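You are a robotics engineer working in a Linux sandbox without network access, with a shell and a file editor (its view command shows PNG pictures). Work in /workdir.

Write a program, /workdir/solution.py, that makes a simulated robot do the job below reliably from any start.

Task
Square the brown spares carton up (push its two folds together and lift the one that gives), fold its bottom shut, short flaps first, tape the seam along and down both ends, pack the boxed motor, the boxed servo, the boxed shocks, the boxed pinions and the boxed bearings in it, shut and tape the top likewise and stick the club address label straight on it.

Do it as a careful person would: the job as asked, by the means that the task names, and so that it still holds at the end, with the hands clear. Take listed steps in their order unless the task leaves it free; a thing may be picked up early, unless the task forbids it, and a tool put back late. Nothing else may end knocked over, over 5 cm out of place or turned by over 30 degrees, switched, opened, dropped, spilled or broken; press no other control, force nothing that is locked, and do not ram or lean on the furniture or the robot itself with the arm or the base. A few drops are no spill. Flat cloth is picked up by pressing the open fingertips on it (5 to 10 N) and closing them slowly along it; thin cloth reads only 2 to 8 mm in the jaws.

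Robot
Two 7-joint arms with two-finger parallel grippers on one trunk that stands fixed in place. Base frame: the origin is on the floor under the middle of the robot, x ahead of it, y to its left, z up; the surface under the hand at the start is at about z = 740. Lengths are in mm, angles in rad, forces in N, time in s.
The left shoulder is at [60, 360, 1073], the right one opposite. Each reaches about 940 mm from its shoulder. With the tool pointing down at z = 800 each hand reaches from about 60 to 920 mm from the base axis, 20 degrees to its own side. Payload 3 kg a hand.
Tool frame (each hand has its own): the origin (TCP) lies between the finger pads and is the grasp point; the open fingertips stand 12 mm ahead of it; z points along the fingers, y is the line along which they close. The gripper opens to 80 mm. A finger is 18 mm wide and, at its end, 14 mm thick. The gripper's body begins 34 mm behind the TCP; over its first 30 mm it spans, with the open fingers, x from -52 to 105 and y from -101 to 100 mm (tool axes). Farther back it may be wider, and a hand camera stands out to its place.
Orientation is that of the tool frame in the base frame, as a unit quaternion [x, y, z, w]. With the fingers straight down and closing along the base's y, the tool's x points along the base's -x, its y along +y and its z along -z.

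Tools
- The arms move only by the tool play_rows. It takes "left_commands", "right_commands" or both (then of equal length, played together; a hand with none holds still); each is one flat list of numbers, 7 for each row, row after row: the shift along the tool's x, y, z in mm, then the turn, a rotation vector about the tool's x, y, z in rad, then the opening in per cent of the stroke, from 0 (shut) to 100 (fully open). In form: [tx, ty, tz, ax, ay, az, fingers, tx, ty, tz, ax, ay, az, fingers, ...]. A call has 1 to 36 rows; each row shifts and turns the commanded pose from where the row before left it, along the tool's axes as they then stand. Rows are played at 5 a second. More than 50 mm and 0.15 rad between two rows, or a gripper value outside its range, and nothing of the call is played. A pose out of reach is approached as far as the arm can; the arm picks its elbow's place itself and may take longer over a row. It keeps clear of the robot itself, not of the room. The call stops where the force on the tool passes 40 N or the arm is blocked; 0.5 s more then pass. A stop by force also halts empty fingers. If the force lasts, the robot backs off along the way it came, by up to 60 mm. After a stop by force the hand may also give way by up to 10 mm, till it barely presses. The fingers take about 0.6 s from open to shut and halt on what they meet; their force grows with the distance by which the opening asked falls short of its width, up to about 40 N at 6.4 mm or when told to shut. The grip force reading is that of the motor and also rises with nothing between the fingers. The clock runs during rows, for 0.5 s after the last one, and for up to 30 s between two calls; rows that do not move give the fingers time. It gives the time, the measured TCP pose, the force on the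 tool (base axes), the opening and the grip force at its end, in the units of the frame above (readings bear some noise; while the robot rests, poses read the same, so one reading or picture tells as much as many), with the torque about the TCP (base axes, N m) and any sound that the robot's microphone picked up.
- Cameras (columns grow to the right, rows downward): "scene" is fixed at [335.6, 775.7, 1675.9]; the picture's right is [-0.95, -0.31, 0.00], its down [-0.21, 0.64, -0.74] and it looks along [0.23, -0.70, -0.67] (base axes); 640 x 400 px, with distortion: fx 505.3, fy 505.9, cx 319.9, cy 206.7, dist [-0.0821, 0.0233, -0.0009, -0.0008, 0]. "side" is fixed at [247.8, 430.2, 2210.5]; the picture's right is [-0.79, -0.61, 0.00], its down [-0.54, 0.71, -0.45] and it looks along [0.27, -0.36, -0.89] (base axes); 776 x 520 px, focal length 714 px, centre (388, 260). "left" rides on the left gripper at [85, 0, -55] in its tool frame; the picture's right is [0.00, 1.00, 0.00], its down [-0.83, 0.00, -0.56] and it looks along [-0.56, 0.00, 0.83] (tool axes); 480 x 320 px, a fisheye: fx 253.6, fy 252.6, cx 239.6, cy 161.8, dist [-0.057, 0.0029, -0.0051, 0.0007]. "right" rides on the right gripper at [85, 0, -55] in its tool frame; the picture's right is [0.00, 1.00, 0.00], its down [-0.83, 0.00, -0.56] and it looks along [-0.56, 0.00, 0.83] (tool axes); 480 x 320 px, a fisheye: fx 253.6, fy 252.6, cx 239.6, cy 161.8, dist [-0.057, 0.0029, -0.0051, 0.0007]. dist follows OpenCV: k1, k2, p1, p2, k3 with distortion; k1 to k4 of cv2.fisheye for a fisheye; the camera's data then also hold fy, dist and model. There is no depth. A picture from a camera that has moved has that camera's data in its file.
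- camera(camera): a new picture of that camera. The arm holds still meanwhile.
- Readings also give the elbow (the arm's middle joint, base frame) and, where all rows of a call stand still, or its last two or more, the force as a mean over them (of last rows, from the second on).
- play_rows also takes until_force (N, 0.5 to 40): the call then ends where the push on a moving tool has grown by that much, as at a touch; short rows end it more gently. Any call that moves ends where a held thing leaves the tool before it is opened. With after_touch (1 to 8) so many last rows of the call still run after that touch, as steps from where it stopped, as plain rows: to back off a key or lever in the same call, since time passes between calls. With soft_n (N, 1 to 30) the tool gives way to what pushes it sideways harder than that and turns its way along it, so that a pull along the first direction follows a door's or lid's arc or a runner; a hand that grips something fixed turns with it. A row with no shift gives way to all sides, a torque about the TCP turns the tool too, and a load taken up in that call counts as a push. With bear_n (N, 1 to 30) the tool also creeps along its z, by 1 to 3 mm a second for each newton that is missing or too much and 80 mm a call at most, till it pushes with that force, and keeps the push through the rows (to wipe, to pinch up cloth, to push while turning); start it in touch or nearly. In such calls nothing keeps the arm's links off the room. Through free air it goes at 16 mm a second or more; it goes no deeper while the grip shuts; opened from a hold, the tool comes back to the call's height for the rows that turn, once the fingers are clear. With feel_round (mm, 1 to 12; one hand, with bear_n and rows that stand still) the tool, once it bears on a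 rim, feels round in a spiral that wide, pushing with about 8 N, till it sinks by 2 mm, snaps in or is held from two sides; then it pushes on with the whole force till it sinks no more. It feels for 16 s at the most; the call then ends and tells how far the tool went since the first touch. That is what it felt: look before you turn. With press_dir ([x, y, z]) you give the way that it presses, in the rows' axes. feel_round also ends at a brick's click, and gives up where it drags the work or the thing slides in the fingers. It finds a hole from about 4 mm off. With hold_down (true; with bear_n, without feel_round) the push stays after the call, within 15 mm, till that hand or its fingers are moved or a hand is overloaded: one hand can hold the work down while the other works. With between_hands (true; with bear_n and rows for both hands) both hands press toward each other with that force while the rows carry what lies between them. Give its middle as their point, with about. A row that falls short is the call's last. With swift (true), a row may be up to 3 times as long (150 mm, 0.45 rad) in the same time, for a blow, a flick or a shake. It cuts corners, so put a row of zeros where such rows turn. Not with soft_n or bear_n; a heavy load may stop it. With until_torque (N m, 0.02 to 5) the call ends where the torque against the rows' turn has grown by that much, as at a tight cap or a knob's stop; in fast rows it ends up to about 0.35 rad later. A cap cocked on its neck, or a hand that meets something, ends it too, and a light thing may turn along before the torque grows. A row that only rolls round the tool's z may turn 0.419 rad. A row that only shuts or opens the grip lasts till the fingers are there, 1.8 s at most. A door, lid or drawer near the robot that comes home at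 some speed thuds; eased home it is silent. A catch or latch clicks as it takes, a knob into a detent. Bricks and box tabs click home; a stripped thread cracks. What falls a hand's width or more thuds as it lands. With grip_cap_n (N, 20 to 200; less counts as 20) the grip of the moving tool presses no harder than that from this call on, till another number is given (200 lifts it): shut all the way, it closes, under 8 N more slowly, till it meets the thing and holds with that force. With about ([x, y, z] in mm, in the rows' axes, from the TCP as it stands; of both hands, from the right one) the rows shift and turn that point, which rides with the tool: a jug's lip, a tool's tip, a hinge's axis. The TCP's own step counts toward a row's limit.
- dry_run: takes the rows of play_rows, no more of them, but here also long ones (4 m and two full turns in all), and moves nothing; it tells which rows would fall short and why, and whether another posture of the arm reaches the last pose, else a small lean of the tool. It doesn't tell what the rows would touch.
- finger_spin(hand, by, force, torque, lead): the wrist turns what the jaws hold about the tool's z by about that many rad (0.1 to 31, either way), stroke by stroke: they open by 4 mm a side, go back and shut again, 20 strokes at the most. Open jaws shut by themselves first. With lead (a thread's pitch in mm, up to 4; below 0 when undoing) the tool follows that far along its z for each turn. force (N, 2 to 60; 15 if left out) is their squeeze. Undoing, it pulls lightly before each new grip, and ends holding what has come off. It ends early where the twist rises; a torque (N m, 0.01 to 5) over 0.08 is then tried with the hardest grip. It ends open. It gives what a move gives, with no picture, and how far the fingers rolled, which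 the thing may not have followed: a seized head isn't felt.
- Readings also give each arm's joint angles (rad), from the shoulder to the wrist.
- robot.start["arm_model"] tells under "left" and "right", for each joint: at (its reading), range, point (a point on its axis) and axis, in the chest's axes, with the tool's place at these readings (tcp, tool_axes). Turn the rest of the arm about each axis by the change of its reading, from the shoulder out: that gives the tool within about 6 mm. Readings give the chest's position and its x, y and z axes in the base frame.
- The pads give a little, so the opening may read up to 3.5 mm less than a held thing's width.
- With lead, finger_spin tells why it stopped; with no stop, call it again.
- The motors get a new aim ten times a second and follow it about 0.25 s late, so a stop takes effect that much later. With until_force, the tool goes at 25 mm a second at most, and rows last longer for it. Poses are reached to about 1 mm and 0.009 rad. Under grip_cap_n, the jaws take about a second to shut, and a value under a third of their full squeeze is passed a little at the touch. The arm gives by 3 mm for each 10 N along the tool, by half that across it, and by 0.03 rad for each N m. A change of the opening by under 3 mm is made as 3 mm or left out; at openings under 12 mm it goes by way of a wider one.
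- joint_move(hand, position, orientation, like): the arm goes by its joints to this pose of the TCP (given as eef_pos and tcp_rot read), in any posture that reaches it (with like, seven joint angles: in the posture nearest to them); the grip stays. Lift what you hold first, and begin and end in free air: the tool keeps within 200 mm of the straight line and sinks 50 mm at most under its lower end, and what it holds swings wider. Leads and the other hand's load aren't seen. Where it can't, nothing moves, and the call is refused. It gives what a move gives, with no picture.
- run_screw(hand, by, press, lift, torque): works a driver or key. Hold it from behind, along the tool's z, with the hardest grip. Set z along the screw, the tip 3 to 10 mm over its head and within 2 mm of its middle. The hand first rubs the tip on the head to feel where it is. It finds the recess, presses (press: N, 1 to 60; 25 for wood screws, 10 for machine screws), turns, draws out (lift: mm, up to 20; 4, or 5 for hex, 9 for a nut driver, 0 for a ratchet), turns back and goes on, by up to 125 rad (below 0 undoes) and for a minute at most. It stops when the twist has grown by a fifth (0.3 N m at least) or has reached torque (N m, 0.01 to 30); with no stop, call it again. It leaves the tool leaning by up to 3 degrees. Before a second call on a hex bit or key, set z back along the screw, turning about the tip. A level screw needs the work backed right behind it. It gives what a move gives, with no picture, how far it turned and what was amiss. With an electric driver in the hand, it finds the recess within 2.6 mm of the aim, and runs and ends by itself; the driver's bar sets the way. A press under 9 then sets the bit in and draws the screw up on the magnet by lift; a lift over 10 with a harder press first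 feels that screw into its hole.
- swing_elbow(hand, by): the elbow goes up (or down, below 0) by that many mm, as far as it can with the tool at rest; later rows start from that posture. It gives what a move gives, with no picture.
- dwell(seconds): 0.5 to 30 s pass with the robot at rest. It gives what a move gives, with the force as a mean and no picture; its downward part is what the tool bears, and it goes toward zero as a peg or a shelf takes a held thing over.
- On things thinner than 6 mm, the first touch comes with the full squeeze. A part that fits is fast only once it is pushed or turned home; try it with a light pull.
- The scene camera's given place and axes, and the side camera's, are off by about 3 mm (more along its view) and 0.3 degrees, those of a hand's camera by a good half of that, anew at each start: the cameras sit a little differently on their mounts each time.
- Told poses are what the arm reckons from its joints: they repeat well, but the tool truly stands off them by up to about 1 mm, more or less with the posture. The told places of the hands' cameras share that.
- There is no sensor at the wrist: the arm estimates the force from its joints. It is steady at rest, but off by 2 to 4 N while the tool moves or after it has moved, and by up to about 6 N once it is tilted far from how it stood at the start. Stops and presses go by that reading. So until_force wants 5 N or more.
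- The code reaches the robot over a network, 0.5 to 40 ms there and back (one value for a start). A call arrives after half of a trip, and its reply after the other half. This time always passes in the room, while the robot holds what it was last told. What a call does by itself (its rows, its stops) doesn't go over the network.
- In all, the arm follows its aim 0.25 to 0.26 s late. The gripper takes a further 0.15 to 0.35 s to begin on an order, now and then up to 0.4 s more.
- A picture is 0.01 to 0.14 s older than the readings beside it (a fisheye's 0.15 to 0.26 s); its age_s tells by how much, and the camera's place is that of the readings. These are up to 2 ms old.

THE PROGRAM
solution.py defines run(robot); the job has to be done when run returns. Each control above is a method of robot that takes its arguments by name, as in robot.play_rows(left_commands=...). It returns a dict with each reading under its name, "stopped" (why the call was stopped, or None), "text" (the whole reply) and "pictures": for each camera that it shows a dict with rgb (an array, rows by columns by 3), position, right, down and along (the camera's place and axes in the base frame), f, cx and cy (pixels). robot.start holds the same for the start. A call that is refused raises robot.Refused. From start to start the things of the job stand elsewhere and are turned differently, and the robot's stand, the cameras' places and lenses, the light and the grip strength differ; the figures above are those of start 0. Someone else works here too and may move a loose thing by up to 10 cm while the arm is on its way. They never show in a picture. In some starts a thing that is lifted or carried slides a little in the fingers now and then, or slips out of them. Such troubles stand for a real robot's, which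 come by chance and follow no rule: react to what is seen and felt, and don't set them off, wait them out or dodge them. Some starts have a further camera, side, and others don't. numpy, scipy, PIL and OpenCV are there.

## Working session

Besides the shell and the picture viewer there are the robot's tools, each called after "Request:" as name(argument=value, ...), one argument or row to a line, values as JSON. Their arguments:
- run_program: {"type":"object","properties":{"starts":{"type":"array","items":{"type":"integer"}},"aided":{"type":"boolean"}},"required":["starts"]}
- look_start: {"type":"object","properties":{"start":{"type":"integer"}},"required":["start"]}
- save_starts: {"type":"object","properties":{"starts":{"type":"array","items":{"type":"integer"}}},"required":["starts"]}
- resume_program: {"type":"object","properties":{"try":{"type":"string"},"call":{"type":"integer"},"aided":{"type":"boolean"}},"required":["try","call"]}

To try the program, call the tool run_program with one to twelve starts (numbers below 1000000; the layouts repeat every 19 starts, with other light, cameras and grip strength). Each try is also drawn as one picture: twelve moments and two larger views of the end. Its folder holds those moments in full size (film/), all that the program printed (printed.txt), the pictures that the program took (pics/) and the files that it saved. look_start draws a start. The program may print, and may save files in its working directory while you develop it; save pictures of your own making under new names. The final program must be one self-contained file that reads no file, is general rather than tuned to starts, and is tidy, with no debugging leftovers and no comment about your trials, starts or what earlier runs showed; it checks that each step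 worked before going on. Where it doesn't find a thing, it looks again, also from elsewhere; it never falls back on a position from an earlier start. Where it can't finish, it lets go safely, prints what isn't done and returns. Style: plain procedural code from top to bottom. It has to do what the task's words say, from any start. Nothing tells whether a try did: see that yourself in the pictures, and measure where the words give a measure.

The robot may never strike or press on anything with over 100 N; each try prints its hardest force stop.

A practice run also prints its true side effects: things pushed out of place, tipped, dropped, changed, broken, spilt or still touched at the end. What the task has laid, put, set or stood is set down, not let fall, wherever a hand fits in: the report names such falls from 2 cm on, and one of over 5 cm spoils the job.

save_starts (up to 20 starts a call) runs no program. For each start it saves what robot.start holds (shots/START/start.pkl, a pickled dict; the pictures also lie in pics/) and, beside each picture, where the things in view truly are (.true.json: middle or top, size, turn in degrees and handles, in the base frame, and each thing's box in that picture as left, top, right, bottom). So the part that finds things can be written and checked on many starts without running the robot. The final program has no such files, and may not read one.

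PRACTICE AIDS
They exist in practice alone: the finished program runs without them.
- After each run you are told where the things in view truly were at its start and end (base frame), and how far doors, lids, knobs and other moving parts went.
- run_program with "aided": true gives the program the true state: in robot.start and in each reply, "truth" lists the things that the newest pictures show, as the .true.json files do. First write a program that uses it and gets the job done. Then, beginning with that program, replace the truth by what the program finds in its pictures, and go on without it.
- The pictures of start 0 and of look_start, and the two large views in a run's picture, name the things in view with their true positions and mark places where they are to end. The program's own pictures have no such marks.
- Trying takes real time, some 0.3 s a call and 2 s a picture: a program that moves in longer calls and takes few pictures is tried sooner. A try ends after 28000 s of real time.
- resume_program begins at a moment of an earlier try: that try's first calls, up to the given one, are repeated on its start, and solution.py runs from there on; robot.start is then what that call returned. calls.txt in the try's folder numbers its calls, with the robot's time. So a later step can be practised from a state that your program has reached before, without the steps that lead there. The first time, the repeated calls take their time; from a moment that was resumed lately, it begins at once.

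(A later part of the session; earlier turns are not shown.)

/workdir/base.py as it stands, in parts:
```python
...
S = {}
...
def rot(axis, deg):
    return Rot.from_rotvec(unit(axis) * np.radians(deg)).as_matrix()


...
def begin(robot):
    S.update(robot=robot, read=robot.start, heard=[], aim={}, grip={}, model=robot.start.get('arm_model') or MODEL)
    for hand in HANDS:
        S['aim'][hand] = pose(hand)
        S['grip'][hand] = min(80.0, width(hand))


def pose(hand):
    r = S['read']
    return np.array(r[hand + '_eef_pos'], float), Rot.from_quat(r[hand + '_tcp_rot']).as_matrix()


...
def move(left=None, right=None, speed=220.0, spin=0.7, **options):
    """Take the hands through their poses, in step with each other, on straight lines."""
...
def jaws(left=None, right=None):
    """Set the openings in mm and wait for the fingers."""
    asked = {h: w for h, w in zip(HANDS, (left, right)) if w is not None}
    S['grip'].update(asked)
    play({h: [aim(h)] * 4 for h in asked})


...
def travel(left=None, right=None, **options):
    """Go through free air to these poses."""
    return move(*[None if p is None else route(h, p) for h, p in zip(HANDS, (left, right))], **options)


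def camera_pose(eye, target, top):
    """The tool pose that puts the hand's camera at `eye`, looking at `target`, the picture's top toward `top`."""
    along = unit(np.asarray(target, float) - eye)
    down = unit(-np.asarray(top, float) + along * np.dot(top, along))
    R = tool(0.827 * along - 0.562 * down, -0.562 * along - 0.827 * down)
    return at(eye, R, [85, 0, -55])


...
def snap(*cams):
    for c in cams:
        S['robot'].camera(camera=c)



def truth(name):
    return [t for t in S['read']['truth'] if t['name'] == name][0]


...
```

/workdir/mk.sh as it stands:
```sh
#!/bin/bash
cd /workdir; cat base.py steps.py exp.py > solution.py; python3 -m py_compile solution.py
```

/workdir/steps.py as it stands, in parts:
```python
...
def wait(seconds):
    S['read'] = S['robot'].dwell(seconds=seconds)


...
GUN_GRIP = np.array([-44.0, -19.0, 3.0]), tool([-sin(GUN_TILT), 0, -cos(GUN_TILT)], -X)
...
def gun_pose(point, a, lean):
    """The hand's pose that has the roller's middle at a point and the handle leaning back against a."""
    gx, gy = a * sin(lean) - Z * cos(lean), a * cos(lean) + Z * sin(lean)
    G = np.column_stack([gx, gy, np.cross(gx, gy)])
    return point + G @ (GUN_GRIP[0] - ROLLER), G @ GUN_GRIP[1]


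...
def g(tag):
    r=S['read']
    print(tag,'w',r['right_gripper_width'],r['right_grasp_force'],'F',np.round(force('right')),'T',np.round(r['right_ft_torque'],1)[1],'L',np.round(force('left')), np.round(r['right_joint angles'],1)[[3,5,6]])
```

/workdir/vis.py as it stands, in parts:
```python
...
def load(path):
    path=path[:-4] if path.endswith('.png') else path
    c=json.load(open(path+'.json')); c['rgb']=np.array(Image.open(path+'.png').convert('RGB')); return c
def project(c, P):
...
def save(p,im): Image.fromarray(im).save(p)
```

Request:
resume_program(
  try="048_start8",
  call=230,
  aided=true,
)

```text
start 8: the program ran to its end; ended at 510 s after 17 calls; force stops 0; side effects: spares carton back top is still touched; spares carton front top is still touched; carton gun is still touched; boxed motor was let fall 3 cm into its place; boxed servo was let fall 5 cm into its place; boxed shocks was let fall 5 cm into its place; picture: runs/051_start8/film.png
truly, at the start (base frame, mm): brown spares carton middle [549.0, -82.0, 742.0], turned -92.0 degrees; boxed motor middle [483.0, 188.0, 760.0], turned 128.0 degrees; brown spares carton inside top [504.0, -81.0, 813.0], turned -92.0 degrees; boxed servo middle [605.0, 142.0, 753.0], turned -39.0 degrees; boxed shocks middle [710.0, 103.0, 751.0], turned 34.0 degrees; boxed pinions middle [419.0, 65.0, 750.0], turned -47.0 degrees; boxed bearings middle [762.0, -72.0, 752.0], turned -163.0 degrees; club address label middle [848.0, 153.0, 815.0], turned -89.0 degrees; brown spares carton back top flap middle [630.0, -225.0, 751.0], turned to 0.0 degrees (shut 90.0, open 0.0); brown spares carton right top flap middle [625.0, -255.0, 744.0], turned to -0.0 degrees (shut 90.0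, open 0.0); brown spares carton back wall middle [544.0, -222.0, 751.0], turned to 178.0 degrees (shut 90.0, open 0.0); brown spares carton right wall middle [543.0, -253.0, 744.0], turned to 2.0 degrees (shut 90.0, open 0.0); red tape gun middle [674.0, -398.0, 769.0], turned 10.0 degrees; brown spares carton front top flap middle [635.0, -85.0, 742.0], turned to 0.0 degrees (shut 90.0, open 0.0); brown spares carton back bottom flap middle [458.0, -219.0, 751.0], turned to 0.0 degrees (shut 90.0, open 0.0); brown spares carton left top flap middle [632.0, -55.0, 748.0], turned to 0.0 degrees (shut 90.0, open 0.0)
truly, at the end (base frame, mm): brown spares carton middle [572.0, -163.0, 792.0], turned 180.0 degrees; club address label middle [848.0, 153.0, 815.0], turned -89.0 degrees; brown spares carton right top flap middle [506.0, -91.0, 839.0], turned to 90.0 degrees (shut 90.0, open 0.0); brown spares carton right wall middle [470.0, -91.0, 792.0], turned to 89.7 degrees (shut 90.0, open 0.0); red tape gun middle [780.0, -85.0, 975.0], turned 154.0 degrees; brown spares carton front top flap middle [572.0, -127.0, 843.0], turned to 90.3 degrees (shut 90.0, open 0.0); brown spares carton back top flap middle [572.0, -55.0, 843.0], turned to 90.3 degrees (shut 90.0, open 0.0); brown spares carton back wall middle [572.0, -19.0, 792.0], turned to 90.3 degrees (shut 90.0, open 0.0); brown spares carton left top flap middle [638.0, -91.0, 839.0], turned to 90.0 degrees (shut 90.0, open 0.0); carton leaflet middle [961.0, -172.0, 873.0], turned -87.0 degrees; label feeder middle [874.0, 154.0, 777.0], turned -89.0 degrees; blue battery strap middle [598.0, 255.0, 747.0], turned 0.0 degrees; long stick pack middle [578.0, 319.0, 752.0], turned 0.0 degrees; red finned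 motor clamp middle [732.0, 257.0, 757.0], turned -90.0 degrees
truly, parts that move: brown spares carton back top flap turns from 90 (shut) to 0 (open) degrees: 0 at the start, 0 to 90.3 on the way, 90.3 at the end; brown spares carton right top flap turns from 90 (shut) to 0 (open) degrees: -0 at the start, -0 to 90 on the way, 90 at the end; brown spares carton back wall turns from 90 (shut) to 0 (open) degrees: 178 at the start, 90.3 to 178 on the way, 90.3 at the end; brown spares carton right wall turns from 90 (shut) to 0 (open) degrees: 2 at the start, 2 to 89.7 on the way, 89.7 at the end; brown spares carton front top flap turns from 90 (shut) to 0 (open) degrees: 0 at the start, 0 to 90.3 on the way, 90.3 at the end; brown spares carton back bottom flap turns from 90 (shut) to 0 (open) degrees: 0 at the start, 0 to 0 on the way, 0 at the end; brown spares carton left top flap turns from 90 (shut) to 0 (open) degrees: 0 at the start, 0 to 90 on the way, 90 at the end
off w 22.0 23.8 F [-1. -1. -6.] T -0.3 L [ 1. -0. 14.] [1.4 1.1 1.1]
off w 22.0 24.4 F [ 2. -2. -6.] T -0.6 L [ 1. -0. 14.] [1.2 1.1 1.4]
52 3 [] w 22.4 24.3 F [ 6. -2. -6.] T -1.0 L [ 1.  0. 13.] [1.2 1.1 1.4]
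52 6 [] w 22.8 23.6 F [ 6. -3. -7.] T -1.1 L [ 1. -0. 13.] [1.2 1.1 1.4]
52 8 [] w 23.0 23.9 F [ 6. -2. -7.] T -1.1 L [ 1.  0. 14.] [1.3 1.1 1.3]
52 10 [] w 23.2 24.0 F [ 6. -3. -7.] T -1.1 L [ 1. -0. 14.] [1.3 1.1 1.3]
52 12 [] w 23.6 23.5 F [ 6. -3. -6.] T -1.0 L [ 1. -0. 14.] [1.3 1.1 1.3]
47 12 [] w 23.6 23.8 F [ 5. -3. -7.] T -1.0 L [ 1. -1. 13.] [1.3 1.1 1.3]
42 12 [] w 23.6 23.8 F [ 4. -2. -6.] T -1.0 L [ 1. -1. 13.] [1.3 1.1 1.3]
36 12 [] w 23.6 23.9 F [ 5. -2. -7.] T -1.0 L [ 1. -1. 13.] [1.3 1.1 1.3]
31 12 [] w 23.6 23.9 F [ 6. -1. -7.] T -1.0 L [ 1. -0. 14.] [1.3 1.1 1.3]
26 12 [] w 23.6 23.7 F [ 5. -1. -7.] T -1.0 L [ 1. -1. 14.] [1.3 1.1 1.4]
20 12 [] w 23.6 24.0 F [ 5.  0. -6.] T -1.0 L [ 1. -0. 13.] [1.3 1.  1.4]
15 12 [] w 23.6 23.8 F [ 5.  0. -7.] T -0.9 L [ 1. -0. 13.] [1.3 1.  1.4]
10 12 [] w 23.6 23.7 F [ 6. -1. -7.] T -0.9 L [ 1. -0. 13.] [1.3 1.  1.4]
[] w 22.0 24.3 F [ 2. -2. -6.] T -0.2 L [ 1. -0. 14.] [1.4 1.1 1.1]
```

```bash
cd /workdir && cat > exp.py <<'E'
STAGE=0
FAKE=False
def run(robot):
    begin(robot)
    top=np.array([572,-91,843.]); a=X; b=Y; S['grip']['right']=0
    face = top + 2 * Z
    roller = lambda along, up, lean: gun_pose(face + along * a + up * Z, a, lean)
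    move(right=[roller(125,-52,-15),roller(125,25,-15),roller(90,25,5)],speed=80); g('off')
    for along,up in ((90,16),(90,14),(90,12),(90,10),(90,8),(78,8),(66,8),(54,8),(42,8)):
        S['heard']=[]
        move(right=roller(along,up,5),speed=40); g('%d %d %s'%(along,up,S['heard']))
    move(right=roller(42,40,5),speed=40); g('%s'%S['heard'])
    snap('side','left')
E
./mk.sh
```

```text
(no output)
```

Request:
resume_program(
  try="048_start8",
  call=230,
  aided=true,
)

```text
start 8: the program ran to its end; ended at 507 s after 13 calls; force stops 0; side effects: spares carton back top is still touched; spares carton front top is still touched; carton gun is still touched; boxed motor was let fall 3 cm into its place; boxed servo was let fall 5 cm into its place; boxed shocks was let fall 5 cm into its place; picture: runs/052_start8/film.png
truly, at the start (base frame, mm): brown spares carton middle [549.0, -82.0, 742.0], turned -92.0 degrees; boxed motor middle [483.0, 188.0, 760.0], turned 128.0 degrees; brown spares carton inside top [504.0, -81.0, 813.0], turned -92.0 degrees; boxed servo middle [605.0, 142.0, 753.0], turned -39.0 degrees; boxed shocks middle [710.0, 103.0, 751.0], turned 34.0 degrees; boxed pinions middle [419.0, 65.0, 750.0], turned -47.0 degrees; boxed bearings middle [762.0, -72.0, 752.0], turned -163.0 degrees; club address label middle [848.0, 153.0, 815.0], turned -89.0 degrees; brown spares carton back top flap middle [630.0, -225.0, 751.0], turned to 0.0 degrees (shut 90.0, open 0.0); brown spares carton right top flap middle [625.0, -255.0, 744.0], turned to -0.0 degrees (shut 90.0, open 0.0); brown spares carton back wall middle [544.0, -222.0, 751.0], turned to 178.0 degrees (shut 90.0, open 0.0); brown spares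 carton right wall middle [543.0, -253.0, 744.0], turned to 2.0 degrees (shut 90.0, open 0.0); red tape gun middle [674.0, -398.0, 769.0], turned 10.0 degrees; brown spares carton front top flap middle [635.0, -85.0, 742.0], turned to 0.0 degrees (shut 90.0, open 0.0); brown spares carton back bottom flap middle [458.0, -219.0, 751.0], turned to 0.0 degrees (shut 90.0, open 0.0); brown spares carton left top flap middle [632.0, -55.0, 748.0], turned to 0.0 degrees (shut 90.0, open 0.0)
truly, at the end (base frame, mm): brown spares carton middle [572.0, -163.0, 792.0], turned 180.0 degrees; club address label middle [848.0, 153.0, 815.0], turned -89.0 degrees; brown spares carton right top flap middle [506.0, -91.0, 839.0], turned to 90.0 degrees (shut 90.0, open 0.0); brown spares carton right wall middle [470.0, -91.0, 792.0], turned to 89.7 degrees (shut 90.0, open 0.0); red tape gun middle [652.0, -86.0, 1031.0], turned 68.0 degrees; brown spares carton front top flap middle [572.0, -127.0, 843.0], turned to 90.3 degrees (shut 90.0, open 0.0); brown spares carton back top flap middle [572.0, -55.0, 843.0], turned to 90.3 degrees (shut 90.0, open 0.0); brown spares carton back wall middle [572.0, -19.0, 792.0], turned to 90.3 degrees (shut 90.0, open 0.0); blue battery strap middle [598.0, 255.0, 747.0], turned 0.0 degrees; carton leaflet middle [961.0, -172.0, 873.0], turned -87.0 degrees; long stick pack middle [578.0, 319.0, 752.0], turned 0.0 degrees; red finned motor clamp middle [732.0, 257.0, 757.0], turned -90.0 degrees
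truly, parts that move: brown spares carton back top flap turns from 90 (shut) to 0 (open) degrees: 0 at the start, 0 to 90.4 on the way, 90.3 at the end; brown spares carton right top flap turns from 90 (shut) to 0 (open) degrees: -0 at the start, -0 to 90 on the way, 90 at the end; brown spares carton back wall turns from 90 (shut) to 0 (open) degrees: 178 at the start, 90.3 to 178 on the way, 90.3 at the end; brown spares carton right wall turns from 90 (shut) to 0 (open) degrees: 2 at the start, 2 to 89.7 on the way, 89.7 at the end; brown spares carton front top flap turns from 90 (shut) to 0 (open) degrees: 0 at the start, 0 to 90.3 on the way, 90.3 at the end; brown spares carton back bottom flap turns from 90 (shut) to 0 (open) degrees: 0 at the start, 0 to 0 on the way, 0 at the end; brown spares carton left top flap turns from 90 (shut) to 0 (open) degrees: 0 at the start, 0 to 90.1 on the way, 90.1 at the end
off w 22.0 23.8 F [ 1. -1. -6.] T -0.2 L [ 1. -0. 14.] [1.8 1.1 0.7]
90 16 [] w 22.0 24.4 F [ 0. -2. -5.] T -0.2 L [ 1. -0. 14.] [1.8 1.1 0.7]
90 14 [] w 22.0 24.5 F [ 1. -2. -5.] T -0.2 L [ 1. -0. 14.] [1.8 1.1 0.7]
90 12 [] w 22.0 23.9 F [ 0. -2. -5.] T -0.1 L [ 1. -0. 14.] [1.8 1.1 0.7]
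90 10 [] w 22.0 23.9 F [ 1. -3.  0.] T -0.1 L [ 1. -0. 13.] [1.8 1.1 0.7]
90 8 [] w 22.0 24.0 F [ 2. -3.  5.] T -0.1 L [ 1. -1. 13.] [1.8 1.1 0.7]
78 8 [] w 22.0 23.9 F [ 3. -1.  2.] T -0.3 L [ 2. -0. 13.] [1.8 1.1 0.7]
66 8 [] w 21.9 23.6 F [ 3. -1.  1.] T -0.2 L [ 1. -1. 13.] [1.9 1.1 0.7]
54 8 [] w 21.9 24.5 F [4. 0. 3.] T -0.2 L [ 1. -1. 14.] [1.9 1.1 0.6]
42 8 [] w 21.9 24.4 F [ 3. -1.  3.] T -0.1 L [ 1. -1. 13.] [2.  1.1 0.6]
[] w 21.9 24.2 F [ 0.  0. -8.] T -0.2 L [ 1. -1. 13.] [2.  1.1 0.7]
```

```bash
cd /workdir && python3 - <<'E'
from PIL import Image
import glob
f=sorted(glob.glob('runs/052_start8/pics/*.png'))[-2:]
print(f)
from vis import *
W=Image.new('RGB',(1200,500))
x=f[0];c=load(x); u,v=project(c,[620,-91,840]); r=70
W.paste(Image.open(x).crop((int(u-r),int(v-r),int(u+r),int(v+r))).resize((500,500),Image.LANCZOS),(0,0))
W.paste(Image.open(f[1]).resize((700,467),Image.LANCZOS),(500,0))
W.save('v/a.png')
E
tail -22 runs/039_start8/printed.txt | cut -c1-130; sed -n '/def run/,$p' runs/039_start8/solution.py; grep -n "away\|blade" -B2 -A2 runs/039_start8/solution.py | head -30
```

```text
['runs/052_start8/pics/289_side.png', 'runs/052_start8/pics/290_left.png']
52 6.0 ['rip'] w 22.0 23.1 F [ 5. -1. -6.] T -0.9 L [-1.  0. 14.] [1.5 1.5 1. ]
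31 6.0 [] w 22.0 24.1 F [ 3. -2. -6.] T -0.7 L [-1. -0. 14.] [1.5 1.5 1. ]
31 7.5 [] w 22.0 24.4 F [ 3. -2. -6.] T -0.8 L [-2.  0. 14.] [1.5 1.5 1. ]
31 9.0 ['rip'] w 22.0 24.1 F [ 5. -1. -6.] T -1.0 L [-2.  0. 15.] [1.5 1.5 1. ]
10 9.0 [] w 22.0 23.8 F [ 5. -1. -7.] T -0.9 L [-2.  0. 14.] [1.6 1.5 1. ]
10 10.5 ['rip'] w 22.2 24.2 F [ 6. -1. -6.] T -1.0 L [-2.  0. 14.] [1.6 1.5 1. ]
top 14.0 w 22.0 23.9 F [ 3. -1. -4.] T -0.2 L [ 1. -2. 13.] [1.8 1.6 0.7]
top 11.5 w 22.0 24.3 F [ 2. -0. -3.] T -0.1 L [ 1. -2. 14.] [1.8 1.6 0.7]
top 9.0 w 22.0 23.7 F [ 2. -0.  2.] T -0.2 L [ 2. -2. 13.] [1.8 1.6 0.7]
mid ['rip', 'rip'] w 22.0 24.2 F [ 2. -1.  4.] T -0.2 L [ 2. -2. 13.] [2.1 1.6 0.6]
end ['rip', 'rip', 'rip', 'rip', 'rip'] w 21.9 23.5 F [ 3. -2.  8.] T -0.3 L [-5.  1. 21.] [2.5 1.8 0.5]
corner w 21.9 24.2 F [ 0. -1. -4.] T 0.0 L [-4.  0. 20.] [ 2.8  1.7 -0.9]
10 6.1 ['rip'] w 22.0 24.4 F [-7. -1. -4.] T 0.7 L [-2. -0. 20.] [ 2.8  1.7 -0.9]
31 6.1 ['rip'] w 22.2 24.6 F [-5. -1. -3.] T 0.5 L [-2. -0. 20.] [ 2.8  1.7 -1. ]
52 6.1 ['rip'] w 22.2 24.2 F [-4. -0. -4.] T 0.5 L [-2.  0. 20.] [ 2.8  1.6 -1. ]
lean 44 [] w 22.2 23.3 F [-1. -2. -8.] T 0.2 L [-1. -0. 19.] [ 2.7  1.8 -0.5]
lean 41 [] w 22.2 23.7 F [-1. -2. -6.] T 0.1 L [-2. -0. 20.] [ 2.7  1.8 -0.4]
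lean 38 [] w 22.2 24.1 F [-1. -1. -6.] T 0.1 L [-2.  0. 20.] [ 2.7  1.8 -0.3]
lean 35 [] w 22.2 24.1 F [-3. -2. -5.] T 0.2 L [-1. -0. 19.] [ 2.7  1.8 -0.3]
lean 32 [] w 22.2 24.0 F [-7. -2. -3.] T 0.6 L [-1. -0. 19.] [ 2.7  1.8 -0.2]
lean 29 [] w 22.6 24.2 F [-10.  -0.   0.] T 0.7 L [-0. -1. 19.] [ 2.6  1.8 -0.1]
down w 22.0 23.3 F [1. 1. 0.] T -0.0 L [-1. -0.  2.] [ 1.8  1.  -0. ]
def run(robot):
    begin(robot); S['grip'].update(right=80,left=80)
    top=np.array([567,-81,912.]); a=X; b=Y; S['top']=top
    grip=take_gun([674,-398],10)
    tape(top,a)
    put_gun(grip)
    for eye,s in (([-215,90,40],-104),([190,110,50],104)):
        q = camera_pose(top + eye, top+s*X-30*Z, -Z)
        travel(left=pusher(top + 220 * Y, Y, 10, 0, 130))
        travel(left=(q[0] + 80 * Z, q[1])); move(left=q)
        snap('left'); move(left=(q[0]+80*Z,q[1]))
    travel(left=pusher(top + 220 * Y, Y, 10, 0, 130))
```

View /workdir/v/a.png

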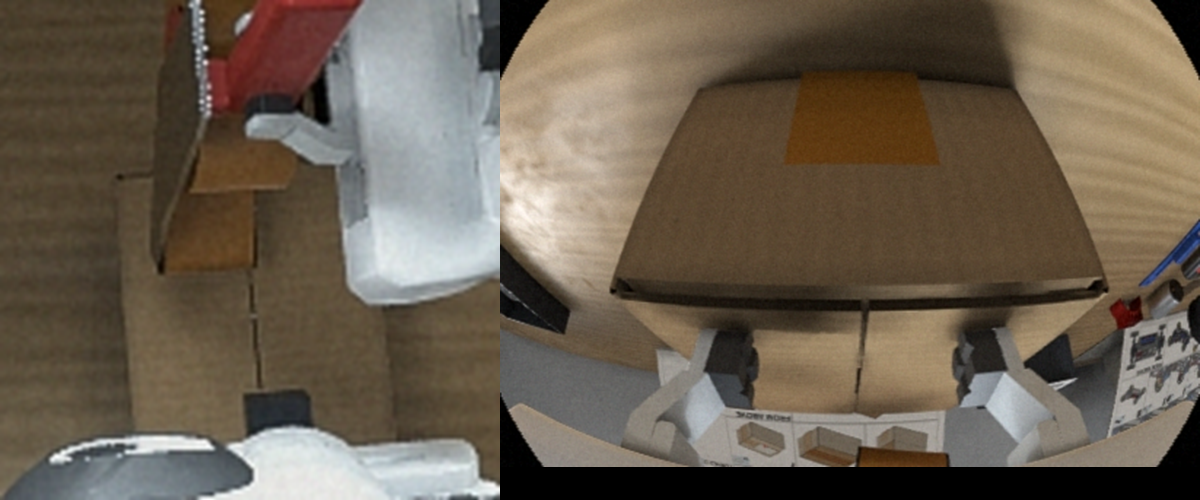

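```bash
cd /workdir && for r in runs/0{28,29,30,31,32,33,34,35,36,37,38,39,40,41}_start8; do echo "$r: $(grep -o "rip\|snap\|click\|thud" $r/printed.txt | tr '\n' ' ' | sed 's/rip /r/g')"; done; sed -n '/def run/,$p' runs/040_start8/solution.py | head -30; head -3 runs/042_start8/calls.txt; sed -n 75,104p runs/048_start8/calls.txt | cut -c1-80 | tr '\n' ';'
```

```text
runs/028_start8: rrrrrrr
runs/029_start8: snap 
runs/030_start8: rsnap 
runs/031_start8: r
runs/032_start8: rsnap 
runs/033_start8: r
runs/034_start8: rsnap 
runs/035_start8: rrsnap rrrrrr
runs/036_start8: snap 
runs/037_start8: snap rsnap 
runs/038_start8: rrrrrrrrrrrsnap 
runs/039_start8: rrrrrrrrrrrrrr
runs/040_start8: snap 
runs/041_start8: snap 
def run(robot):
    begin(robot); S['grip'].update(right=0,left=60)
    top=np.array([567,-81,912.]); a=X; b=Y; S['top']=top; face=top+2*Z
    roller = lambda along, up, lean: gun_pose(face + along * a + up * Z, a, lean)
    S['aim'].update(left=pusher(top+58*b,b,40,0,-1),right=roller(-116+6.1,-52,71))
    g('start')
    for s,d,l in ((-113,62,55),(-113,70,46),(-113,70,42),(-113,70,39),(-113,70,36),(-120,75,36),(-130,80,30),(-140,80,20),(-145,56,20),(-145,30,20),(-145,0,20),(-145,-30,20),(-145,-60,20)):
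        move(right=roller(s,-d,l),speed=40); g('%d %d %d %s'%(s,d,l,S['heard']))
        if S['heard']: break
1 2.9 s play_rows
2 4.6 s play_rows
3 6.1 s play_rows
75 186.1 s play_rows;76 187.2 s play_rows;77 189.1 s play_rows;78 190.4 s play_rows;79 191.4 s play_rows;80 192.3 s play_rows;81 193.2 s play_rows;82 194.1 s play_rows;83 195.0 s play_rows;84 196.9 s play_rows;85 198.7 s play_rows;86 199.8 s play_rows;87 200.9 s play_rows;88 204.4 s play_rows;89 206.2 s play_rows;90 207.7 s play_rows;91 209.4 s play_rows;92 210.9 s play_rows;93 212.2 s play_rows;94 214.2 s play_rows;95 215.8 s play_rows;96 215.8 s camera;97 217.5 s play_rows;98 219.5 s play_rows;99 221.4 s play_rows;100 222.3 s play_rows;101 222.3 s camera;102 223.2 s play_rows;103 225.0 s play_rows;104 228.7 s play_rows;
```

```bash
cd /workdir && cat > exp.py <<'E'
STAGE=0
FAKE=False
def gun(tag):
    snap('right'); wait(0.5)
    t=truth('red tape gun'); p,R=pose('right')
    print(tag, round(S['read']['clock']), 'tilt',t['tilt'],'in hand',np.round(R.T@(t['centre']-p)), S['read']['right_grasp_force'], S['read']['right_ft_torque'])
def run(robot):
    begin(robot)
    travel(right=camera_pose(np.array([560,-400,1120.]),[680,-400,740],-X))
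    snap('right'); wait(0.5)
    t=truth('red tape gun'); print(t)
    G = rot(Z, t['yaw'])
    grip = np.array([*t['centre'][:2], 767.0]) + G @ GUN_GRIP[0], G @ GUN_GRIP[1]
    S['grip'].update(right=60)
    travel(right=(grip[0] + 200 * Z, grip[1]))
    move(right=(grip[0] + 30 * Z, grip[1]), speed=150)
    move(right=grip, speed=50)
    jaws(right=0); gun('grip')
    move(right=(grip[0] + 260 * Z, grip[1]), speed=150); gun('lifted')
    wait(8); gun('later')
    move(right=(grip[0] + 20 * Z, grip[1]), speed=150); gun('low')
E
./mk.sh
```

```text
(no output)
```

Request:
run_program(
  starts=[8,0,1,2,3,4],
  aided=true,
)

```text
start 8: the program ran to its end; ended at 26 s after 18 calls; force stops 0; side effects: carton gun is still touched; picture: runs/053_start8/film.png
truly, at the start (base frame, mm): brown spares carton middle [549.0, -82.0, 742.0], turned -92.0 degrees; boxed motor middle [483.0, 188.0, 760.0], turned 128.0 degrees; brown spares carton inside top [504.0, -81.0, 813.0], turned -92.0 degrees; boxed servo middle [605.0, 142.0, 753.0], turned -39.0 degrees; boxed shocks middle [710.0, 103.0, 751.0], turned 34.0 degrees; boxed pinions middle [419.0, 65.0, 750.0], turned -47.0 degrees; boxed bearings middle [762.0, -72.0, 752.0], turned -163.0 degrees; club address label middle [848.0, 153.0, 815.0], turned -89.0 degrees; brown spares carton back top flap middle [630.0, -225.0, 751.0], turned to 0.0 degrees (shut 90.0, open 0.0); brown spares carton right top flap middle [625.0, -255.0, 744.0], turned to -0.0 degrees (shut 90.0, open 0.0); brown spares carton back wall middle [544.0, -222.0, 751.0], turned to 178.0 degrees (shut 90.0, open 0.0); brown spares carton right wall middle [543.0, -253.0, 744.0], turned to 2.0 degrees (shut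 90.0, open 0.0); red tape gun middle [674.0, -398.0, 769.0], turned 10.0 degrees; brown spares carton front top flap middle [635.0, -85.0, 742.0], turned to 0.0 degrees (shut 90.0, open 0.0); brown spares carton back bottom flap middle [458.0, -219.0, 751.0], turned to 0.0 degrees (shut 90.0, open 0.0); brown spares carton left top flap middle [632.0, -55.0, 748.0], turned to 0.0 degrees (shut 90.0, open 0.0)
truly, at the end (base frame, mm): brown spares carton middle [549.0, -82.0, 742.0], turned -92.0 degrees; boxed motor middle [483.0, 188.0, 760.0], turned 128.0 degrees; brown spares carton inside top [504.0, -81.0, 813.0], turned -92.0 degrees; boxed servo middle [605.0, 142.0, 753.0], turned -39.0 degrees; boxed shocks middle [710.0, 103.0, 751.0], turned 34.0 degrees; boxed pinions middle [419.0, 65.0, 750.0], turned -47.0 degrees; boxed bearings middle [762.0, -72.0, 752.0], turned -163.0 degrees; club address label middle [848.0, 153.0, 815.0], turned -89.0 degrees; red tape gun middle [675.0, -400.0, 788.0], turned 10.0 degrees; yellow capped oil middle [586.0, -532.0, 791.0], turned -90.0 degrees; purple capped oil middle [636.0, -560.0, 791.0], turned -90.0 degrees; pit caddy middle [638.0, -588.0, 760.0], turned -90.0 degrees; blue capped oil middle [586.0, -588.0, 791.0], turned -90.0 degrees; brown spares carton right top flap middle [625.0, -255.0, 744.0], turned to -0.0 degrees (shut 90.0, open 0.0); red capped oil middle [636.0, -616.0, 791.0], turned -90.0 degrees; brown spares carton right wall middle [543.0, -253.0, 744.0], turned to 2.0 degrees (shut 90.0, open 0.0)
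truly, parts that move: brown spares carton back top flap turns from 90 (shut) to 0 (open) degrees: 0 at the start, 0 to 0 on the way, 0 at the end; brown spares carton right top flap turns from 90 (shut) to 0 (open) degrees: -0 at the start, -0 to -0 on the way, -0 at the end; brown spares carton back wall turns from 90 (shut) to 0 (open) degrees: 178 at the start, 178 to 178 on the way, 178 at the end; brown spares carton right wall turns from 90 (shut) to 0 (open) degrees: 2 at the start, 2 to 2 on the way, 2 at the end; brown spares carton front top flap turns from 90 (shut) to 0 (open) degrees: 0 at the start, 0 to 0 on the way, 0 at the end; brown spares carton back bottom flap turns from 90 (shut) to 0 (open) degrees: 0 at the start, 0 to 0 on the way, 0 at the end; brown spares carton left top flap turns from 90 (shut) to 0 (open) degrees: 0 at the start, 0 to 0 on the way, 0 at the end
{'name': 'red tape gun', 'centre': [674.0, -398.0, 769.0], 'size': [307.0, 125.0, 58.0], 'yaw': 10.0, 'tilt': 0, 'foot_top_z': [740.0, 798.0], 'handles': [[585.0, -431.0, 769.0]]}
grip 10 tilt 0 in hand [-41.  17. -14.] 24.5 [-0.16, -0.06, 0.16]
lifted 13 tilt 1 in hand [-42.  17. -14.] 23.9 [-0.14, 0.3, 0.05]
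later 22 tilt 1 in hand [-42.  17. -14.] 23.1 [-0.14, 0.32, 0.04]
low 26 tilt 1 in hand [-42.  17. -14.] 23.5 [-0.03, 0.04, 0.11]

start 0: the program ran to its end; ended at 26 s after 18 calls; force stops 0; side effects: carton gun is still touched; picture: runs/053_start0/film.png
truly, at the start (base frame, mm): brown spares carton middle [579.0, -102.0, 742.0], turned -98.0 degrees; boxed motor middle [764.0, 147.0, 760.0], turned 52.0 degrees; brown spares carton inside top [535.0, -96.0, 813.0], turned -98.0 degrees; boxed servo middle [583.0, 72.0, 753.0], turned -121.0 degrees; boxed shocks middle [799.0, -30.0, 751.0], turned -124.0 degrees; boxed pinions middle [690.0, 38.0, 750.0], turned 177.0 degrees; boxed bearings middle [499.0, 125.0, 752.0], turned -94.0 degrees; club address label middle [870.0, 179.0, 815.0], turned -86.0 degrees; front left buggy wheel middle [583.0, 675.0, 802.0], turned to -0.0 degrees (shut 0.0, open 360.0); brown spares carton back wall middle [560.0, -240.0, 751.0], turned to 178.0 degrees (shut 90.0, open 0.0); brown spares carton back top flap middle [646.0, -252.0, 751.0], turned to 0.0 degrees (shut 90.0, open 0.0); brown spares carton back bottom flap middle [475.0, -229.0, 751.0], turned to 0.0 degrees (shut 90.0, open 0.0); gold thumb nut middle [562.0, 577.0, 746.0], turned -90.0 degrees; brown spares carton left wall middle [583.0, -72.0, 748.0], turned to 2.0 degrees (shut 90.0, open 0.0); brown spares carton front top flap middle [665.0, -113.0, 742.0], turned to 0.0 degrees (shut 90.0, open 0.0); brown spares carton left top flap middle [665.0, -83.0, 748.0], turned to 0.0 degrees (shut 90.0, open 0.0)
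truly, at the end (base frame, mm): brown spares carton middle [579.0, -102.0, 742.0], turned -98.0 degrees; boxed motor middle [764.0, 147.0, 760.0], turned 52.0 degrees; brown spares carton inside top [535.0, -96.0, 813.0], turned -98.0 degrees; boxed servo middle [583.0, 72.0, 753.0], turned -121.0 degrees; boxed shocks middle [799.0, -30.0, 751.0], turned -124.0 degrees; boxed pinions middle [690.0, 38.0, 750.0], turned 177.0 degrees; boxed bearings middle [499.0, 125.0, 752.0], turned -94.0 degrees; club address label middle [870.0, 179.0, 815.0], turned -86.0 degrees; red tape gun middle [724.0, -400.0, 789.0], turned 10.0 degrees; yellow capped oil middle [636.0, -532.0, 791.0], turned -90.0 degrees; purple capped oil middle [686.0, -560.0, 791.0], turned -90.0 degrees; brown spares carton right top flap middle [638.0, -281.0, 744.0], turned to -0.0 degrees (shut 90.0, open 0.0); pit caddy middle [688.0, -588.0, 760.0], turned -90.0 degrees; blue capped oil middle [636.0, -588.0, 791.0], turned -90.0 degrees; brown spares carton back top flap middle [646.0, -252.0, 751.0], turned to 0.0 degrees (shut 90.0, open 0.0); red capped oil middle [686.0, -616.0, 791.0], turned -90.0 degrees
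truly, parts that move: front left buggy wheel turns from 0 (shut) to 360 (open) degrees: -0 at the start, -0 to -0 on the way, -0 at the end; brown spares carton back wall turns from 90 (shut) to 0 (open) degrees: 178 at the start, 178 to 178 on the way, 178 at the end; brown spares carton back top flap turns from 90 (shut) to 0 (open) degrees: 0 at the start, 0 to 0 on the way, 0 at the end; brown spares carton back bottom flap turns from 90 (shut) to 0 (open) degrees: 0 at the start, 0 to 0 on the way, 0 at the end; brown spares carton left wall turns from 90 (shut) to 0 (open) degrees: 2 at the start, 2 to 2 on the way, 2 at the end; brown spares carton front top flap turns from 90 (shut) to 0 (open) degrees: 0 at the start, 0 to 0 on the way, 0 at the end; brown spares carton left top flap turns from 90 (shut) to 0 (open) degrees: 0 at the start, 0 to 0 on the way, 0 at the end; brown spares carton right top flap turns from 90 (shut) to 0 (open) degrees: -0 at the start, -0 to -0 on the way, -0 at the end
{'name': 'red tape gun', 'centre': [724.0, -398.0, 769.0], 'size': [307.0, 125.0, 58.0], 'yaw': 10.0, 'tilt': 0, 'foot_top_z': [740.0, 798.0], 'handles': [[635.0, -431.0, 769.0]]}
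grip 10 tilt 0 in hand [-41.  18. -15.] 39.7 [0.06, 0.13, 0.16]
lifted 13 tilt 0 in hand [-41.  17. -15.] 40.2 [-0.18, 0.11, 0.01]
later 23 tilt 0 in hand [-41.  17. -15.] 39.7 [-0.18, 0.11, 0.02]
low 26 tilt 0 in hand [-42.  17. -15.] 39.9 [-0.06, 0.24, 0.0]

start 1: the program ran to its end; ended at 27 s after 18 calls; force stops 0; side effects: carton gun is still touched; picture: runs/053_start1/film.png
truly, at the start (base frame, mm): brown spares carton middle [635.0, -105.0, 742.0], turned -107.0 degrees; boxed motor middle [542.0, 87.0, 760.0], turned 178.0 degrees; brown spares carton inside top [593.0, -92.0, 813.0], turned -107.0 degrees; boxed servo middle [447.0, -71.0, 753.0], turned 19.0 degrees; boxed shocks middle [624.0, 132.0, 751.0], turned -9.0 degrees; boxed pinions middle [626.0, 51.0, 750.0], turned -87.0 degrees; boxed bearings middle [703.0, 95.0, 752.0], turned 158.0 degrees; club address label middle [821.0, 106.0, 815.0], turned -69.0 degrees; brown spares carton back wall middle [594.0, -238.0, 751.0], turned to 178.0 degrees (shut 90.0, open 0.0); brown spares carton back top flap middle [676.0, -264.0, 751.0], turned to 0.0 degrees (shut 90.0, open 0.0); brown spares carton right wall middle [585.0, -267.0, 744.0], turned to 2.0 degrees (shut 90.0, open 0.0); brown spares carton right top flap middle [663.0, -292.0, 744.0], turned to -0.0 degrees (shut 90.0, open 0.0); rear left buggy wheel middle [533.0, 365.0, 802.0], turned to -0.0 degrees (shut 0.0, open 360.0); long stick pack middle [578.0, 269.0, 752.0], turned 0.0 degrees; blue battery strap middle [598.0, 205.0, 747.0], turned 0.0 degrees; brown spares carton back bottom flap middle [511.0, -213.0, 751.0], turned to 0.0 degrees (shut 90.0, open 0.0)
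truly, at the end (base frame, mm): brown spares carton middle [635.0, -105.0, 742.0], turned -107.0 degrees; boxed motor middle [542.0, 87.0, 760.0], turned 178.0 degrees; brown spares carton inside top [593.0, -92.0, 813.0], turned -107.0 degrees; boxed servo middle [447.0, -71.0, 753.0], turned 19.0 degrees; boxed shocks middle [624.0, 132.0, 751.0], turned -9.0 degrees; boxed pinions middle [626.0, 51.0, 750.0], turned -87.0 degrees; boxed bearings middle [703.0, 95.0, 752.0], turned 158.0 degrees; club address label middle [821.0, 106.0, 815.0], turned -69.0 degrees; red tape gun middle [675.0, -450.0, 783.0], turned 10.0 degrees; yellow capped oil middle [586.0, -582.0, 791.0], turned -90.0 degrees; purple capped oil middle [636.0, -610.0, 791.0], turned -90.0 degrees; pit caddy middle [638.0, -638.0, 760.0], turned -90.0 degrees; blue capped oil middle [586.0, -638.0, 791.0], turned -90.0 degrees; red capped oil middle [636.0, -666.0, 791.0], turned -90.0 degrees; brown spares carton right top flap middle [663.0, -292.0, 744.0], turned to -0.0 degrees (shut 90.0, open 0.0); brown spares carton right wall middle [585.0, -267.0, 744.0], turned to 2.0 degrees (shut 90.0, open 0.0)
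truly, parts that move: brown spares carton back wall turns from 90 (shut) to 0 (open) degrees: 178 at the start, 178 to 178 on the way, 178 at the end; brown spares carton back top flap turns from 90 (shut) to 0 (open) degrees: 0 at the start, 0 to 0 on the way, 0 at the end; brown spares carton right wall turns from 90 (shut) to 0 (open) degrees: 2 at the start, 2 to 2 on the way, 2 at the end; brown spares carton right top flap turns from 90 (shut) to 0 (open) degrees: -0 at the start, -0 to -0 on the way, -0 at the end; rear left buggy wheel turns from 0 (shut) to 360 (open) degrees: -0 at the start, -0 to -0 on the way, -0 at the end; brown spares carton back bottom flap turns from 90 (shut) to 0 (open) degrees: 0 at the start, 0 to 0 on the way, 0 at the end
{'name': 'red tape gun', 'centre': [674.0, -448.0, 769.0], 'size': [307.0, 125.0, 58.0], 'yaw': 10.0, 'tilt': 0, 'foot_top_z': [740.0, 798.0], 'handles': [[585.0, -481.0, 769.0]]}
grip 11 tilt 0 in hand [-42.  18. -14.] 21.7 [-0.01, -0.06, 0.1]
lifted 14 tilt 23 in hand [-44.  17.   4.] 21.6 [-0.23, 0.19, 0.05]
later 24 tilt 22 in hand [-44.  17.   3.] 21.7 [-0.26, 0.22, 0.06]
low 27 tilt 6 in hand [-44.  18.  -9.] 22.0 [-0.22, -0.4, -0.08]

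start 2: the program ran to its end; ended at 26 s after 18 calls; force stops 0; side effects: carton gun is still touched; picture: runs/053_start2/film.png
truly, at the start (base frame, mm): brown spares carton middle [654.0, -77.0, 742.0], turned -65.0 degrees; boxed motor middle [528.0, 183.0, 760.0], turned -124.0 degrees; brown spares carton inside top [614.0, -96.0, 813.0], turned -65.0 degrees; boxed servo middle [663.0, 193.0, 753.0], turned -178.0 degrees; boxed shocks middle [735.0, 174.0, 751.0], turned 165.0 degrees; boxed pinions middle [642.0, 82.0, 750.0], turned -119.0 degrees; boxed bearings middle [776.0, 84.0, 752.0], turned -52.0 degrees; club address label middle [853.0, 204.0, 815.0], turned -99.0 degrees; brown spares carton back bottom flap middle [635.0, -241.0, 751.0], turned to 0.0 degrees (shut 90.0, open 0.0); rear left buggy wheel middle [583.0, 415.0, 802.0], turned to -0.0 degrees (shut 0.0, open 360.0); brown spares carton back wall middle [713.0, -204.0, 751.0], turned to 178.0 degrees (shut 90.0, open 0.0); brown spares carton front bottom flap middle [576.0, -114.0, 742.0], turned to 0.0 degrees (shut 90.0, open 0.0); long stick pack middle [628.0, 319.0, 752.0], turned 0.0 degrees; brown spares carton left bottom flap middle [567.0, -85.0, 748.0], turned to 0.0 degrees (shut 90.0, open 0.0); blue battery strap middle [648.0, 255.0, 747.0], turned 0.0 degrees; brown spares carton left wall middle [642.0, -50.0, 748.0], turned to 2.0 degrees (shut 90.0, open 0.0)
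truly, at the end (base frame, mm): brown spares carton middle [654.0, -77.0, 742.0], turned -65.0 degrees; boxed motor middle [528.0, 183.0, 760.0], turned -124.0 degrees; brown spares carton inside top [614.0, -96.0, 813.0], turned -65.0 degrees; boxed servo middle [663.0, 193.0, 753.0], turned -178.0 degrees; boxed shocks middle [735.0, 174.0, 751.0], turned 165.0 degrees; boxed pinions middle [642.0, 82.0, 750.0], turned -119.0 degrees; boxed bearings middle [776.0, 84.0, 752.0], turned -52.0 degrees; club address label middle [853.0, 204.0, 815.0], turned -99.0 degrees; red tape gun middle [724.0, -400.0, 788.0], turned 10.0 degrees; yellow capped oil middle [636.0, -532.0, 791.0], turned -90.0 degrees; purple capped oil middle [686.0, -560.0, 791.0], turned -90.0 degrees; brown spares carton right bottom flap middle [651.0, -266.0, 744.0], turned to -0.0 degrees (shut 90.0, open 0.0); pit caddy middle [688.0, -588.0, 760.0], turned -90.0 degrees; blue capped oil middle [636.0, -588.0, 791.0], turned -90.0 degrees; red capped oil middle [686.0, -616.0, 791.0], turned -90.0 degrees; brown spares carton back bottom flap middle [635.0, -241.0, 751.0], turned to 0.0 degrees (shut 90.0, open 0.0)
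truly, parts that move: brown spares carton back bottom flap turns from 90 (shut) to 0 (open) degrees: 0 at the start, 0 to 0 on the way, 0 at the end; rear left buggy wheel turns from 0 (shut) to 360 (open) degrees: -0 at the start, -0 to -0 on the way, -0 at the end; brown spares carton back wall turns from 90 (shut) to 0 (open) degrees: 178 at the start, 178 to 178 on the way, 178 at the end; brown spares carton front bottom flap turns from 90 (shut) to 0 (open) degrees: 0 at the start, 0 to 0 on the way, 0 at the end; brown spares carton left bottom flap turns from 90 (shut) to 0 (open) degrees: 0 at the start, 0 to 0 on the way, 0 at the end; brown spares carton left wall turns from 90 (shut) to 0 (open) degrees: 2 at the start, 2 to 2 on the way, 2 at the end; brown spares carton right bottom flap turns from 90 (shut) to 0 (open) degrees: -0 at the start, -0 to -0 on the way, -0 at the end
{'name': 'red tape gun', 'centre': [724.0, -398.0, 769.0], 'size': [307.0, 125.0, 58.0], 'yaw': 10.0, 'tilt': 0, 'foot_top_z': [740.0, 798.0], 'handles': [[635.0, -431.0, 769.0]]}
grip 9 tilt 0 in hand [-41.  17. -14.] 31.3 [-0.42, 0.31, -0.07]
lifted 13 tilt 0 in hand [-41.  17. -14.] 31.7 [-0.22, 0.1, -0.14]
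later 22 tilt 0 in hand [-41.  17. -14.] 31.1 [-0.23, 0.11, -0.12]
low 26 tilt 0 in hand [-41.  17. -13.] 31.0 [-0.15, 0.46, -0.09]

start 3: the program ran to its end; ended at 27 s after 18 calls; force stops 0; side effects: carton gun is still touched; picture: runs/053_start3/film.png
truly, at the start (base frame, mm): brown spares carton middle [704.0, -37.0, 742.0], turned -72.0 degrees; boxed motor middle [558.0, 111.0, 760.0], turned -130.0 degrees; brown spares carton inside top [662.0, -51.0, 813.0], turned -72.0 degrees; boxed servo middle [643.0, 198.0, 753.0], turned -155.0 degrees; boxed shocks middle [727.0, 207.0, 751.0], turned -70.0 degrees; boxed pinions middle [810.0, 234.0, 750.0], turned -40.0 degrees; boxed bearings middle [758.0, 112.0, 752.0], turned 106.0 degrees; club address label middle [931.0, 237.0, 815.0], turned -117.0 degrees; brown spares carton front bottom flap middle [622.0, -64.0, 742.0], turned to 0.0 degrees (shut 90.0, open 0.0); brown spares carton left bottom flap middle [616.0, -34.0, 748.0], turned to 0.0 degrees (shut 90.0, open 0.0); brown spares carton back bottom flap middle [665.0, -197.0, 751.0], turned to 0.0 degrees (shut 90.0, open 0.0); rear left buggy wheel middle [633.0, 465.0, 802.0], turned to -0.0 degrees (shut 0.0, open 360.0); brown spares carton right bottom flap middle [678.0, -224.0, 744.0], turned to -0.0 degrees (shut 90.0, open 0.0); brown spares carton left wall middle [695.0, -9.0, 748.0], turned to 2.0 degrees (shut 90.0, open 0.0); long stick pack middle [678.0, 369.0, 752.0], turned 0.0 degrees; blue battery strap middle [698.0, 305.0, 747.0], turned 0.0 degrees
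truly, at the end (base frame, mm): brown spares carton middle [704.0, -37.0, 742.0], turned -72.0 degrees; boxed motor middle [558.0, 111.0, 760.0], turned -130.0 degrees; brown spares carton inside top [662.0, -51.0, 813.0], turned -72.0 degrees; boxed servo middle [643.0, 198.0, 753.0], turned -155.0 degrees; boxed shocks middle [727.0, 207.0, 751.0], turned -70.0 degrees; boxed pinions middle [810.0, 234.0, 750.0], turned -40.0 degrees; boxed bearings middle [758.0, 112.0, 752.0], turned 106.0 degrees; club address label middle [931.0, 237.0, 815.0], turned -117.0 degrees; red tape gun middle [774.0, -340.0, 788.0], turned 9.0 degrees; yellow capped oil middle [686.0, -482.0, 791.0], turned -90.0 degrees; purple capped oil middle [736.0, -510.0, 791.0], turned -90.0 degrees; brown spares carton right bottom flap middle [678.0, -224.0, 744.0], turned to -0.0 degrees (shut 90.0, open 0.0); brown spares carton right wall middle [757.0, -199.0, 744.0], turned to 2.0 degrees (shut 90.0, open 0.0); pit caddy middle [738.0, -538.0, 760.0], turned -90.0 degrees; blue capped oil middle [686.0, -538.0, 791.0], turned -90.0 degrees; brown spares carton back bottom flap middle [665.0, -197.0, 751.0], turned to 0.0 degrees (shut 90.0, open 0.0)
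truly, parts that move: brown spares carton front bottom flap turns from 90 (shut) to 0 (open) degrees: 0 at the start, 0 to 0 on the way, 0 at the end; brown spares carton left bottom flap turns from 90 (shut) to 0 (open) degrees: 0 at the start, 0 to 0 on the way, 0 at the end; brown spares carton back bottom flap turns from 90 (shut) to 0 (open) degrees: 0 at the start, 0 to 0 on the way, 0 at the end; rear left buggy wheel turns from 0 (shut) to 360 (open) degrees: -0 at the start, -0 to -0 on the way, -0 at the end; brown spares carton right bottom flap turns from 90 (shut) to 0 (open) degrees: -0 at the start, -0 to -0 on the way, -0 at the end; brown spares carton left wall turns from 90 (shut) to 0 (open) degrees: 2 at the start, 2 to 2 on the way, 2 at the end; brown spares carton back wall turns from 90 (shut) to 0 (open) degrees: 178 at the start, 178 to 178 on the way, 178 at the end; brown spares carton right wall turns from 90 (shut) to 0 (open) degrees: 2 at the start, 2 to 2 on the way, 2 at the end
{'name': 'red tape gun', 'centre': [774.0, -337.0, 769.0], 'size': [307.0, 125.0, 58.0], 'yaw': 9.0, 'tilt': 0, 'foot_top_z': [740.0, 798.0], 'handles': [[684.0, -369.0, 769.0]]}
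grip 10 tilt 0 in hand [-42.  17. -15.] 24.9 [0.15, 0.52, 0.33]
lifted 14 tilt 1 in hand [-42.  17. -14.] 24.8 [-0.22, 0.52, 0.17]
later 24 tilt 1 in hand [-42.  17. -14.] 25.4 [-0.2, 0.51, 0.17]
low 27 tilt 1 in hand [-42.  17. -14.] 25.0 [-0.12, 0.62, 0.14]

start 4: the program ran to its end; ended at 26 s after 18 calls; force stops 0; side effects: carton gun is still touched; picture: runs/053_start4/film.png
truly, at the start (base frame, mm): brown spares carton middle [534.0, -210.0, 742.0], turned -148.0 degrees; boxed motor middle [716.0, 96.0, 760.0], turned -164.0 degrees; brown spares carton inside top [510.0, -172.0, 813.0], turned -148.0 degrees; boxed servo middle [504.0, 136.0, 753.0], turned 170.0 degrees; boxed shocks middle [737.0, -132.0, 751.0], turned 163.0 degrees; boxed pinions middle [615.0, -50.0, 750.0], turned 137.0 degrees; boxed bearings middle [468.0, -44.0, 752.0], turned 70.0 degrees; club address label middle [824.0, 111.0, 815.0], turned -73.0 degrees; red finned motor clamp middle [732.0, 207.0, 757.0], turned -90.0 degrees; brown spares carton front top flap middle [580.0, -283.0, 742.0], turned to 0.0 degrees (shut 90.0, open 0.0); brown spares carton left top flap middle [604.0, -263.0, 748.0], turned to 0.0 degrees (shut 90.0, open 0.0); brown spares carton back top flap middle [462.0, -358.0, 751.0], turned to 0.0 degrees (shut 90.0, open 0.0); silver buggy motor middle [712.0, 271.0, 758.0], turned 0.0 degrees; blue battery strap middle [598.0, 205.0, 747.0], turned 0.0 degrees; brown spares carton left wall middle [560.0, -194.0, 748.0], turned to 2.0 degrees (shut 90.0, open 0.0); label feeder middle [848.0, 119.0, 777.0], turned -73.0 degrees
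truly, at the end (base frame, mm): brown spares carton middle [534.0, -210.0, 742.0], turned -148.0 degrees; boxed motor middle [716.0, 96.0, 760.0], turned -164.0 degrees; brown spares carton inside top [510.0, -172.0, 813.0], turned -148.0 degrees; boxed servo middle [504.0, 136.0, 753.0], turned 170.0 degrees; boxed shocks middle [737.0, -132.0, 751.0], turned 163.0 degrees; boxed pinions middle [615.0, -50.0, 750.0], turned 137.0 degrees; boxed bearings middle [468.0, -44.0, 752.0], turned 70.0 degrees; club address label middle [824.0, 111.0, 815.0], turned -73.0 degrees; red tape gun middle [674.0, -449.0, 788.0], turned 10.0 degrees; yellow capped oil middle [586.0, -582.0, 791.0], turned -90.0 degrees; purple capped oil middle [636.0, -610.0, 791.0], turned -90.0 degrees; pit caddy middle [638.0, -638.0, 760.0], turned -90.0 degrees; blue capped oil middle [586.0, -638.0, 791.0], turned -90.0 degrees; red capped oil middle [636.0, -666.0, 791.0], turned -90.0 degrees; brown spares carton front top flap middle [580.0, -283.0, 742.0], turned to 0.0 degrees (shut 90.0, open 0.0); brown spares carton back top flap middle [462.0, -358.0, 751.0], turned to 0.0 degrees (shut 90.0, open 0.0)
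truly, parts that move: brown spares carton front top flap turns from 90 (shut) to 0 (open) degrees: 0 at the start, 0 to 0 on the way, 0 at the end; brown spares carton left top flap turns from 90 (shut) to 0 (open) degrees: 0 at the start, 0 to 0 on the way, 0 at the end; brown spares carton back top flap turns from 90 (shut) to 0 (open) degrees: 0 at the start, 0 to 0 on the way, 0 at the end; brown spares carton left wall turns from 90 (shut) to 0 (open) degrees: 2 at the start, 2 to 2 on the way, 2 at the end; rear right buggy wheel turns from 0 (shut) to 360 (open) degrees: -0 at the start, -0 to -0 on the way, -0 at the end
{'name': 'red tape gun', 'centre': [674.0, -448.0, 769.0], 'size': [307.0, 125.0, 58.0], 'yaw': 10.0, 'tilt': 0, 'foot_top_z': [740.0, 798.0], 'handles': [[585.0, -481.0, 769.0]]}
grip 10 tilt 0 in hand [-42.  18. -14.] 29.1 [-0.06, -0.42, 0.03]
lifted 13 tilt 0 in hand [-42.  18. -14.] 28.7 [0.06, 0.12, -0.06]
later 23 tilt 0 in hand [-42.  18. -14.] 29.3 [0.05, 0.13, -0.06]
low 26 tilt 0 in hand [-42.  18. -13.] 28.7 [-0.09, 0.16, 0.01]
```

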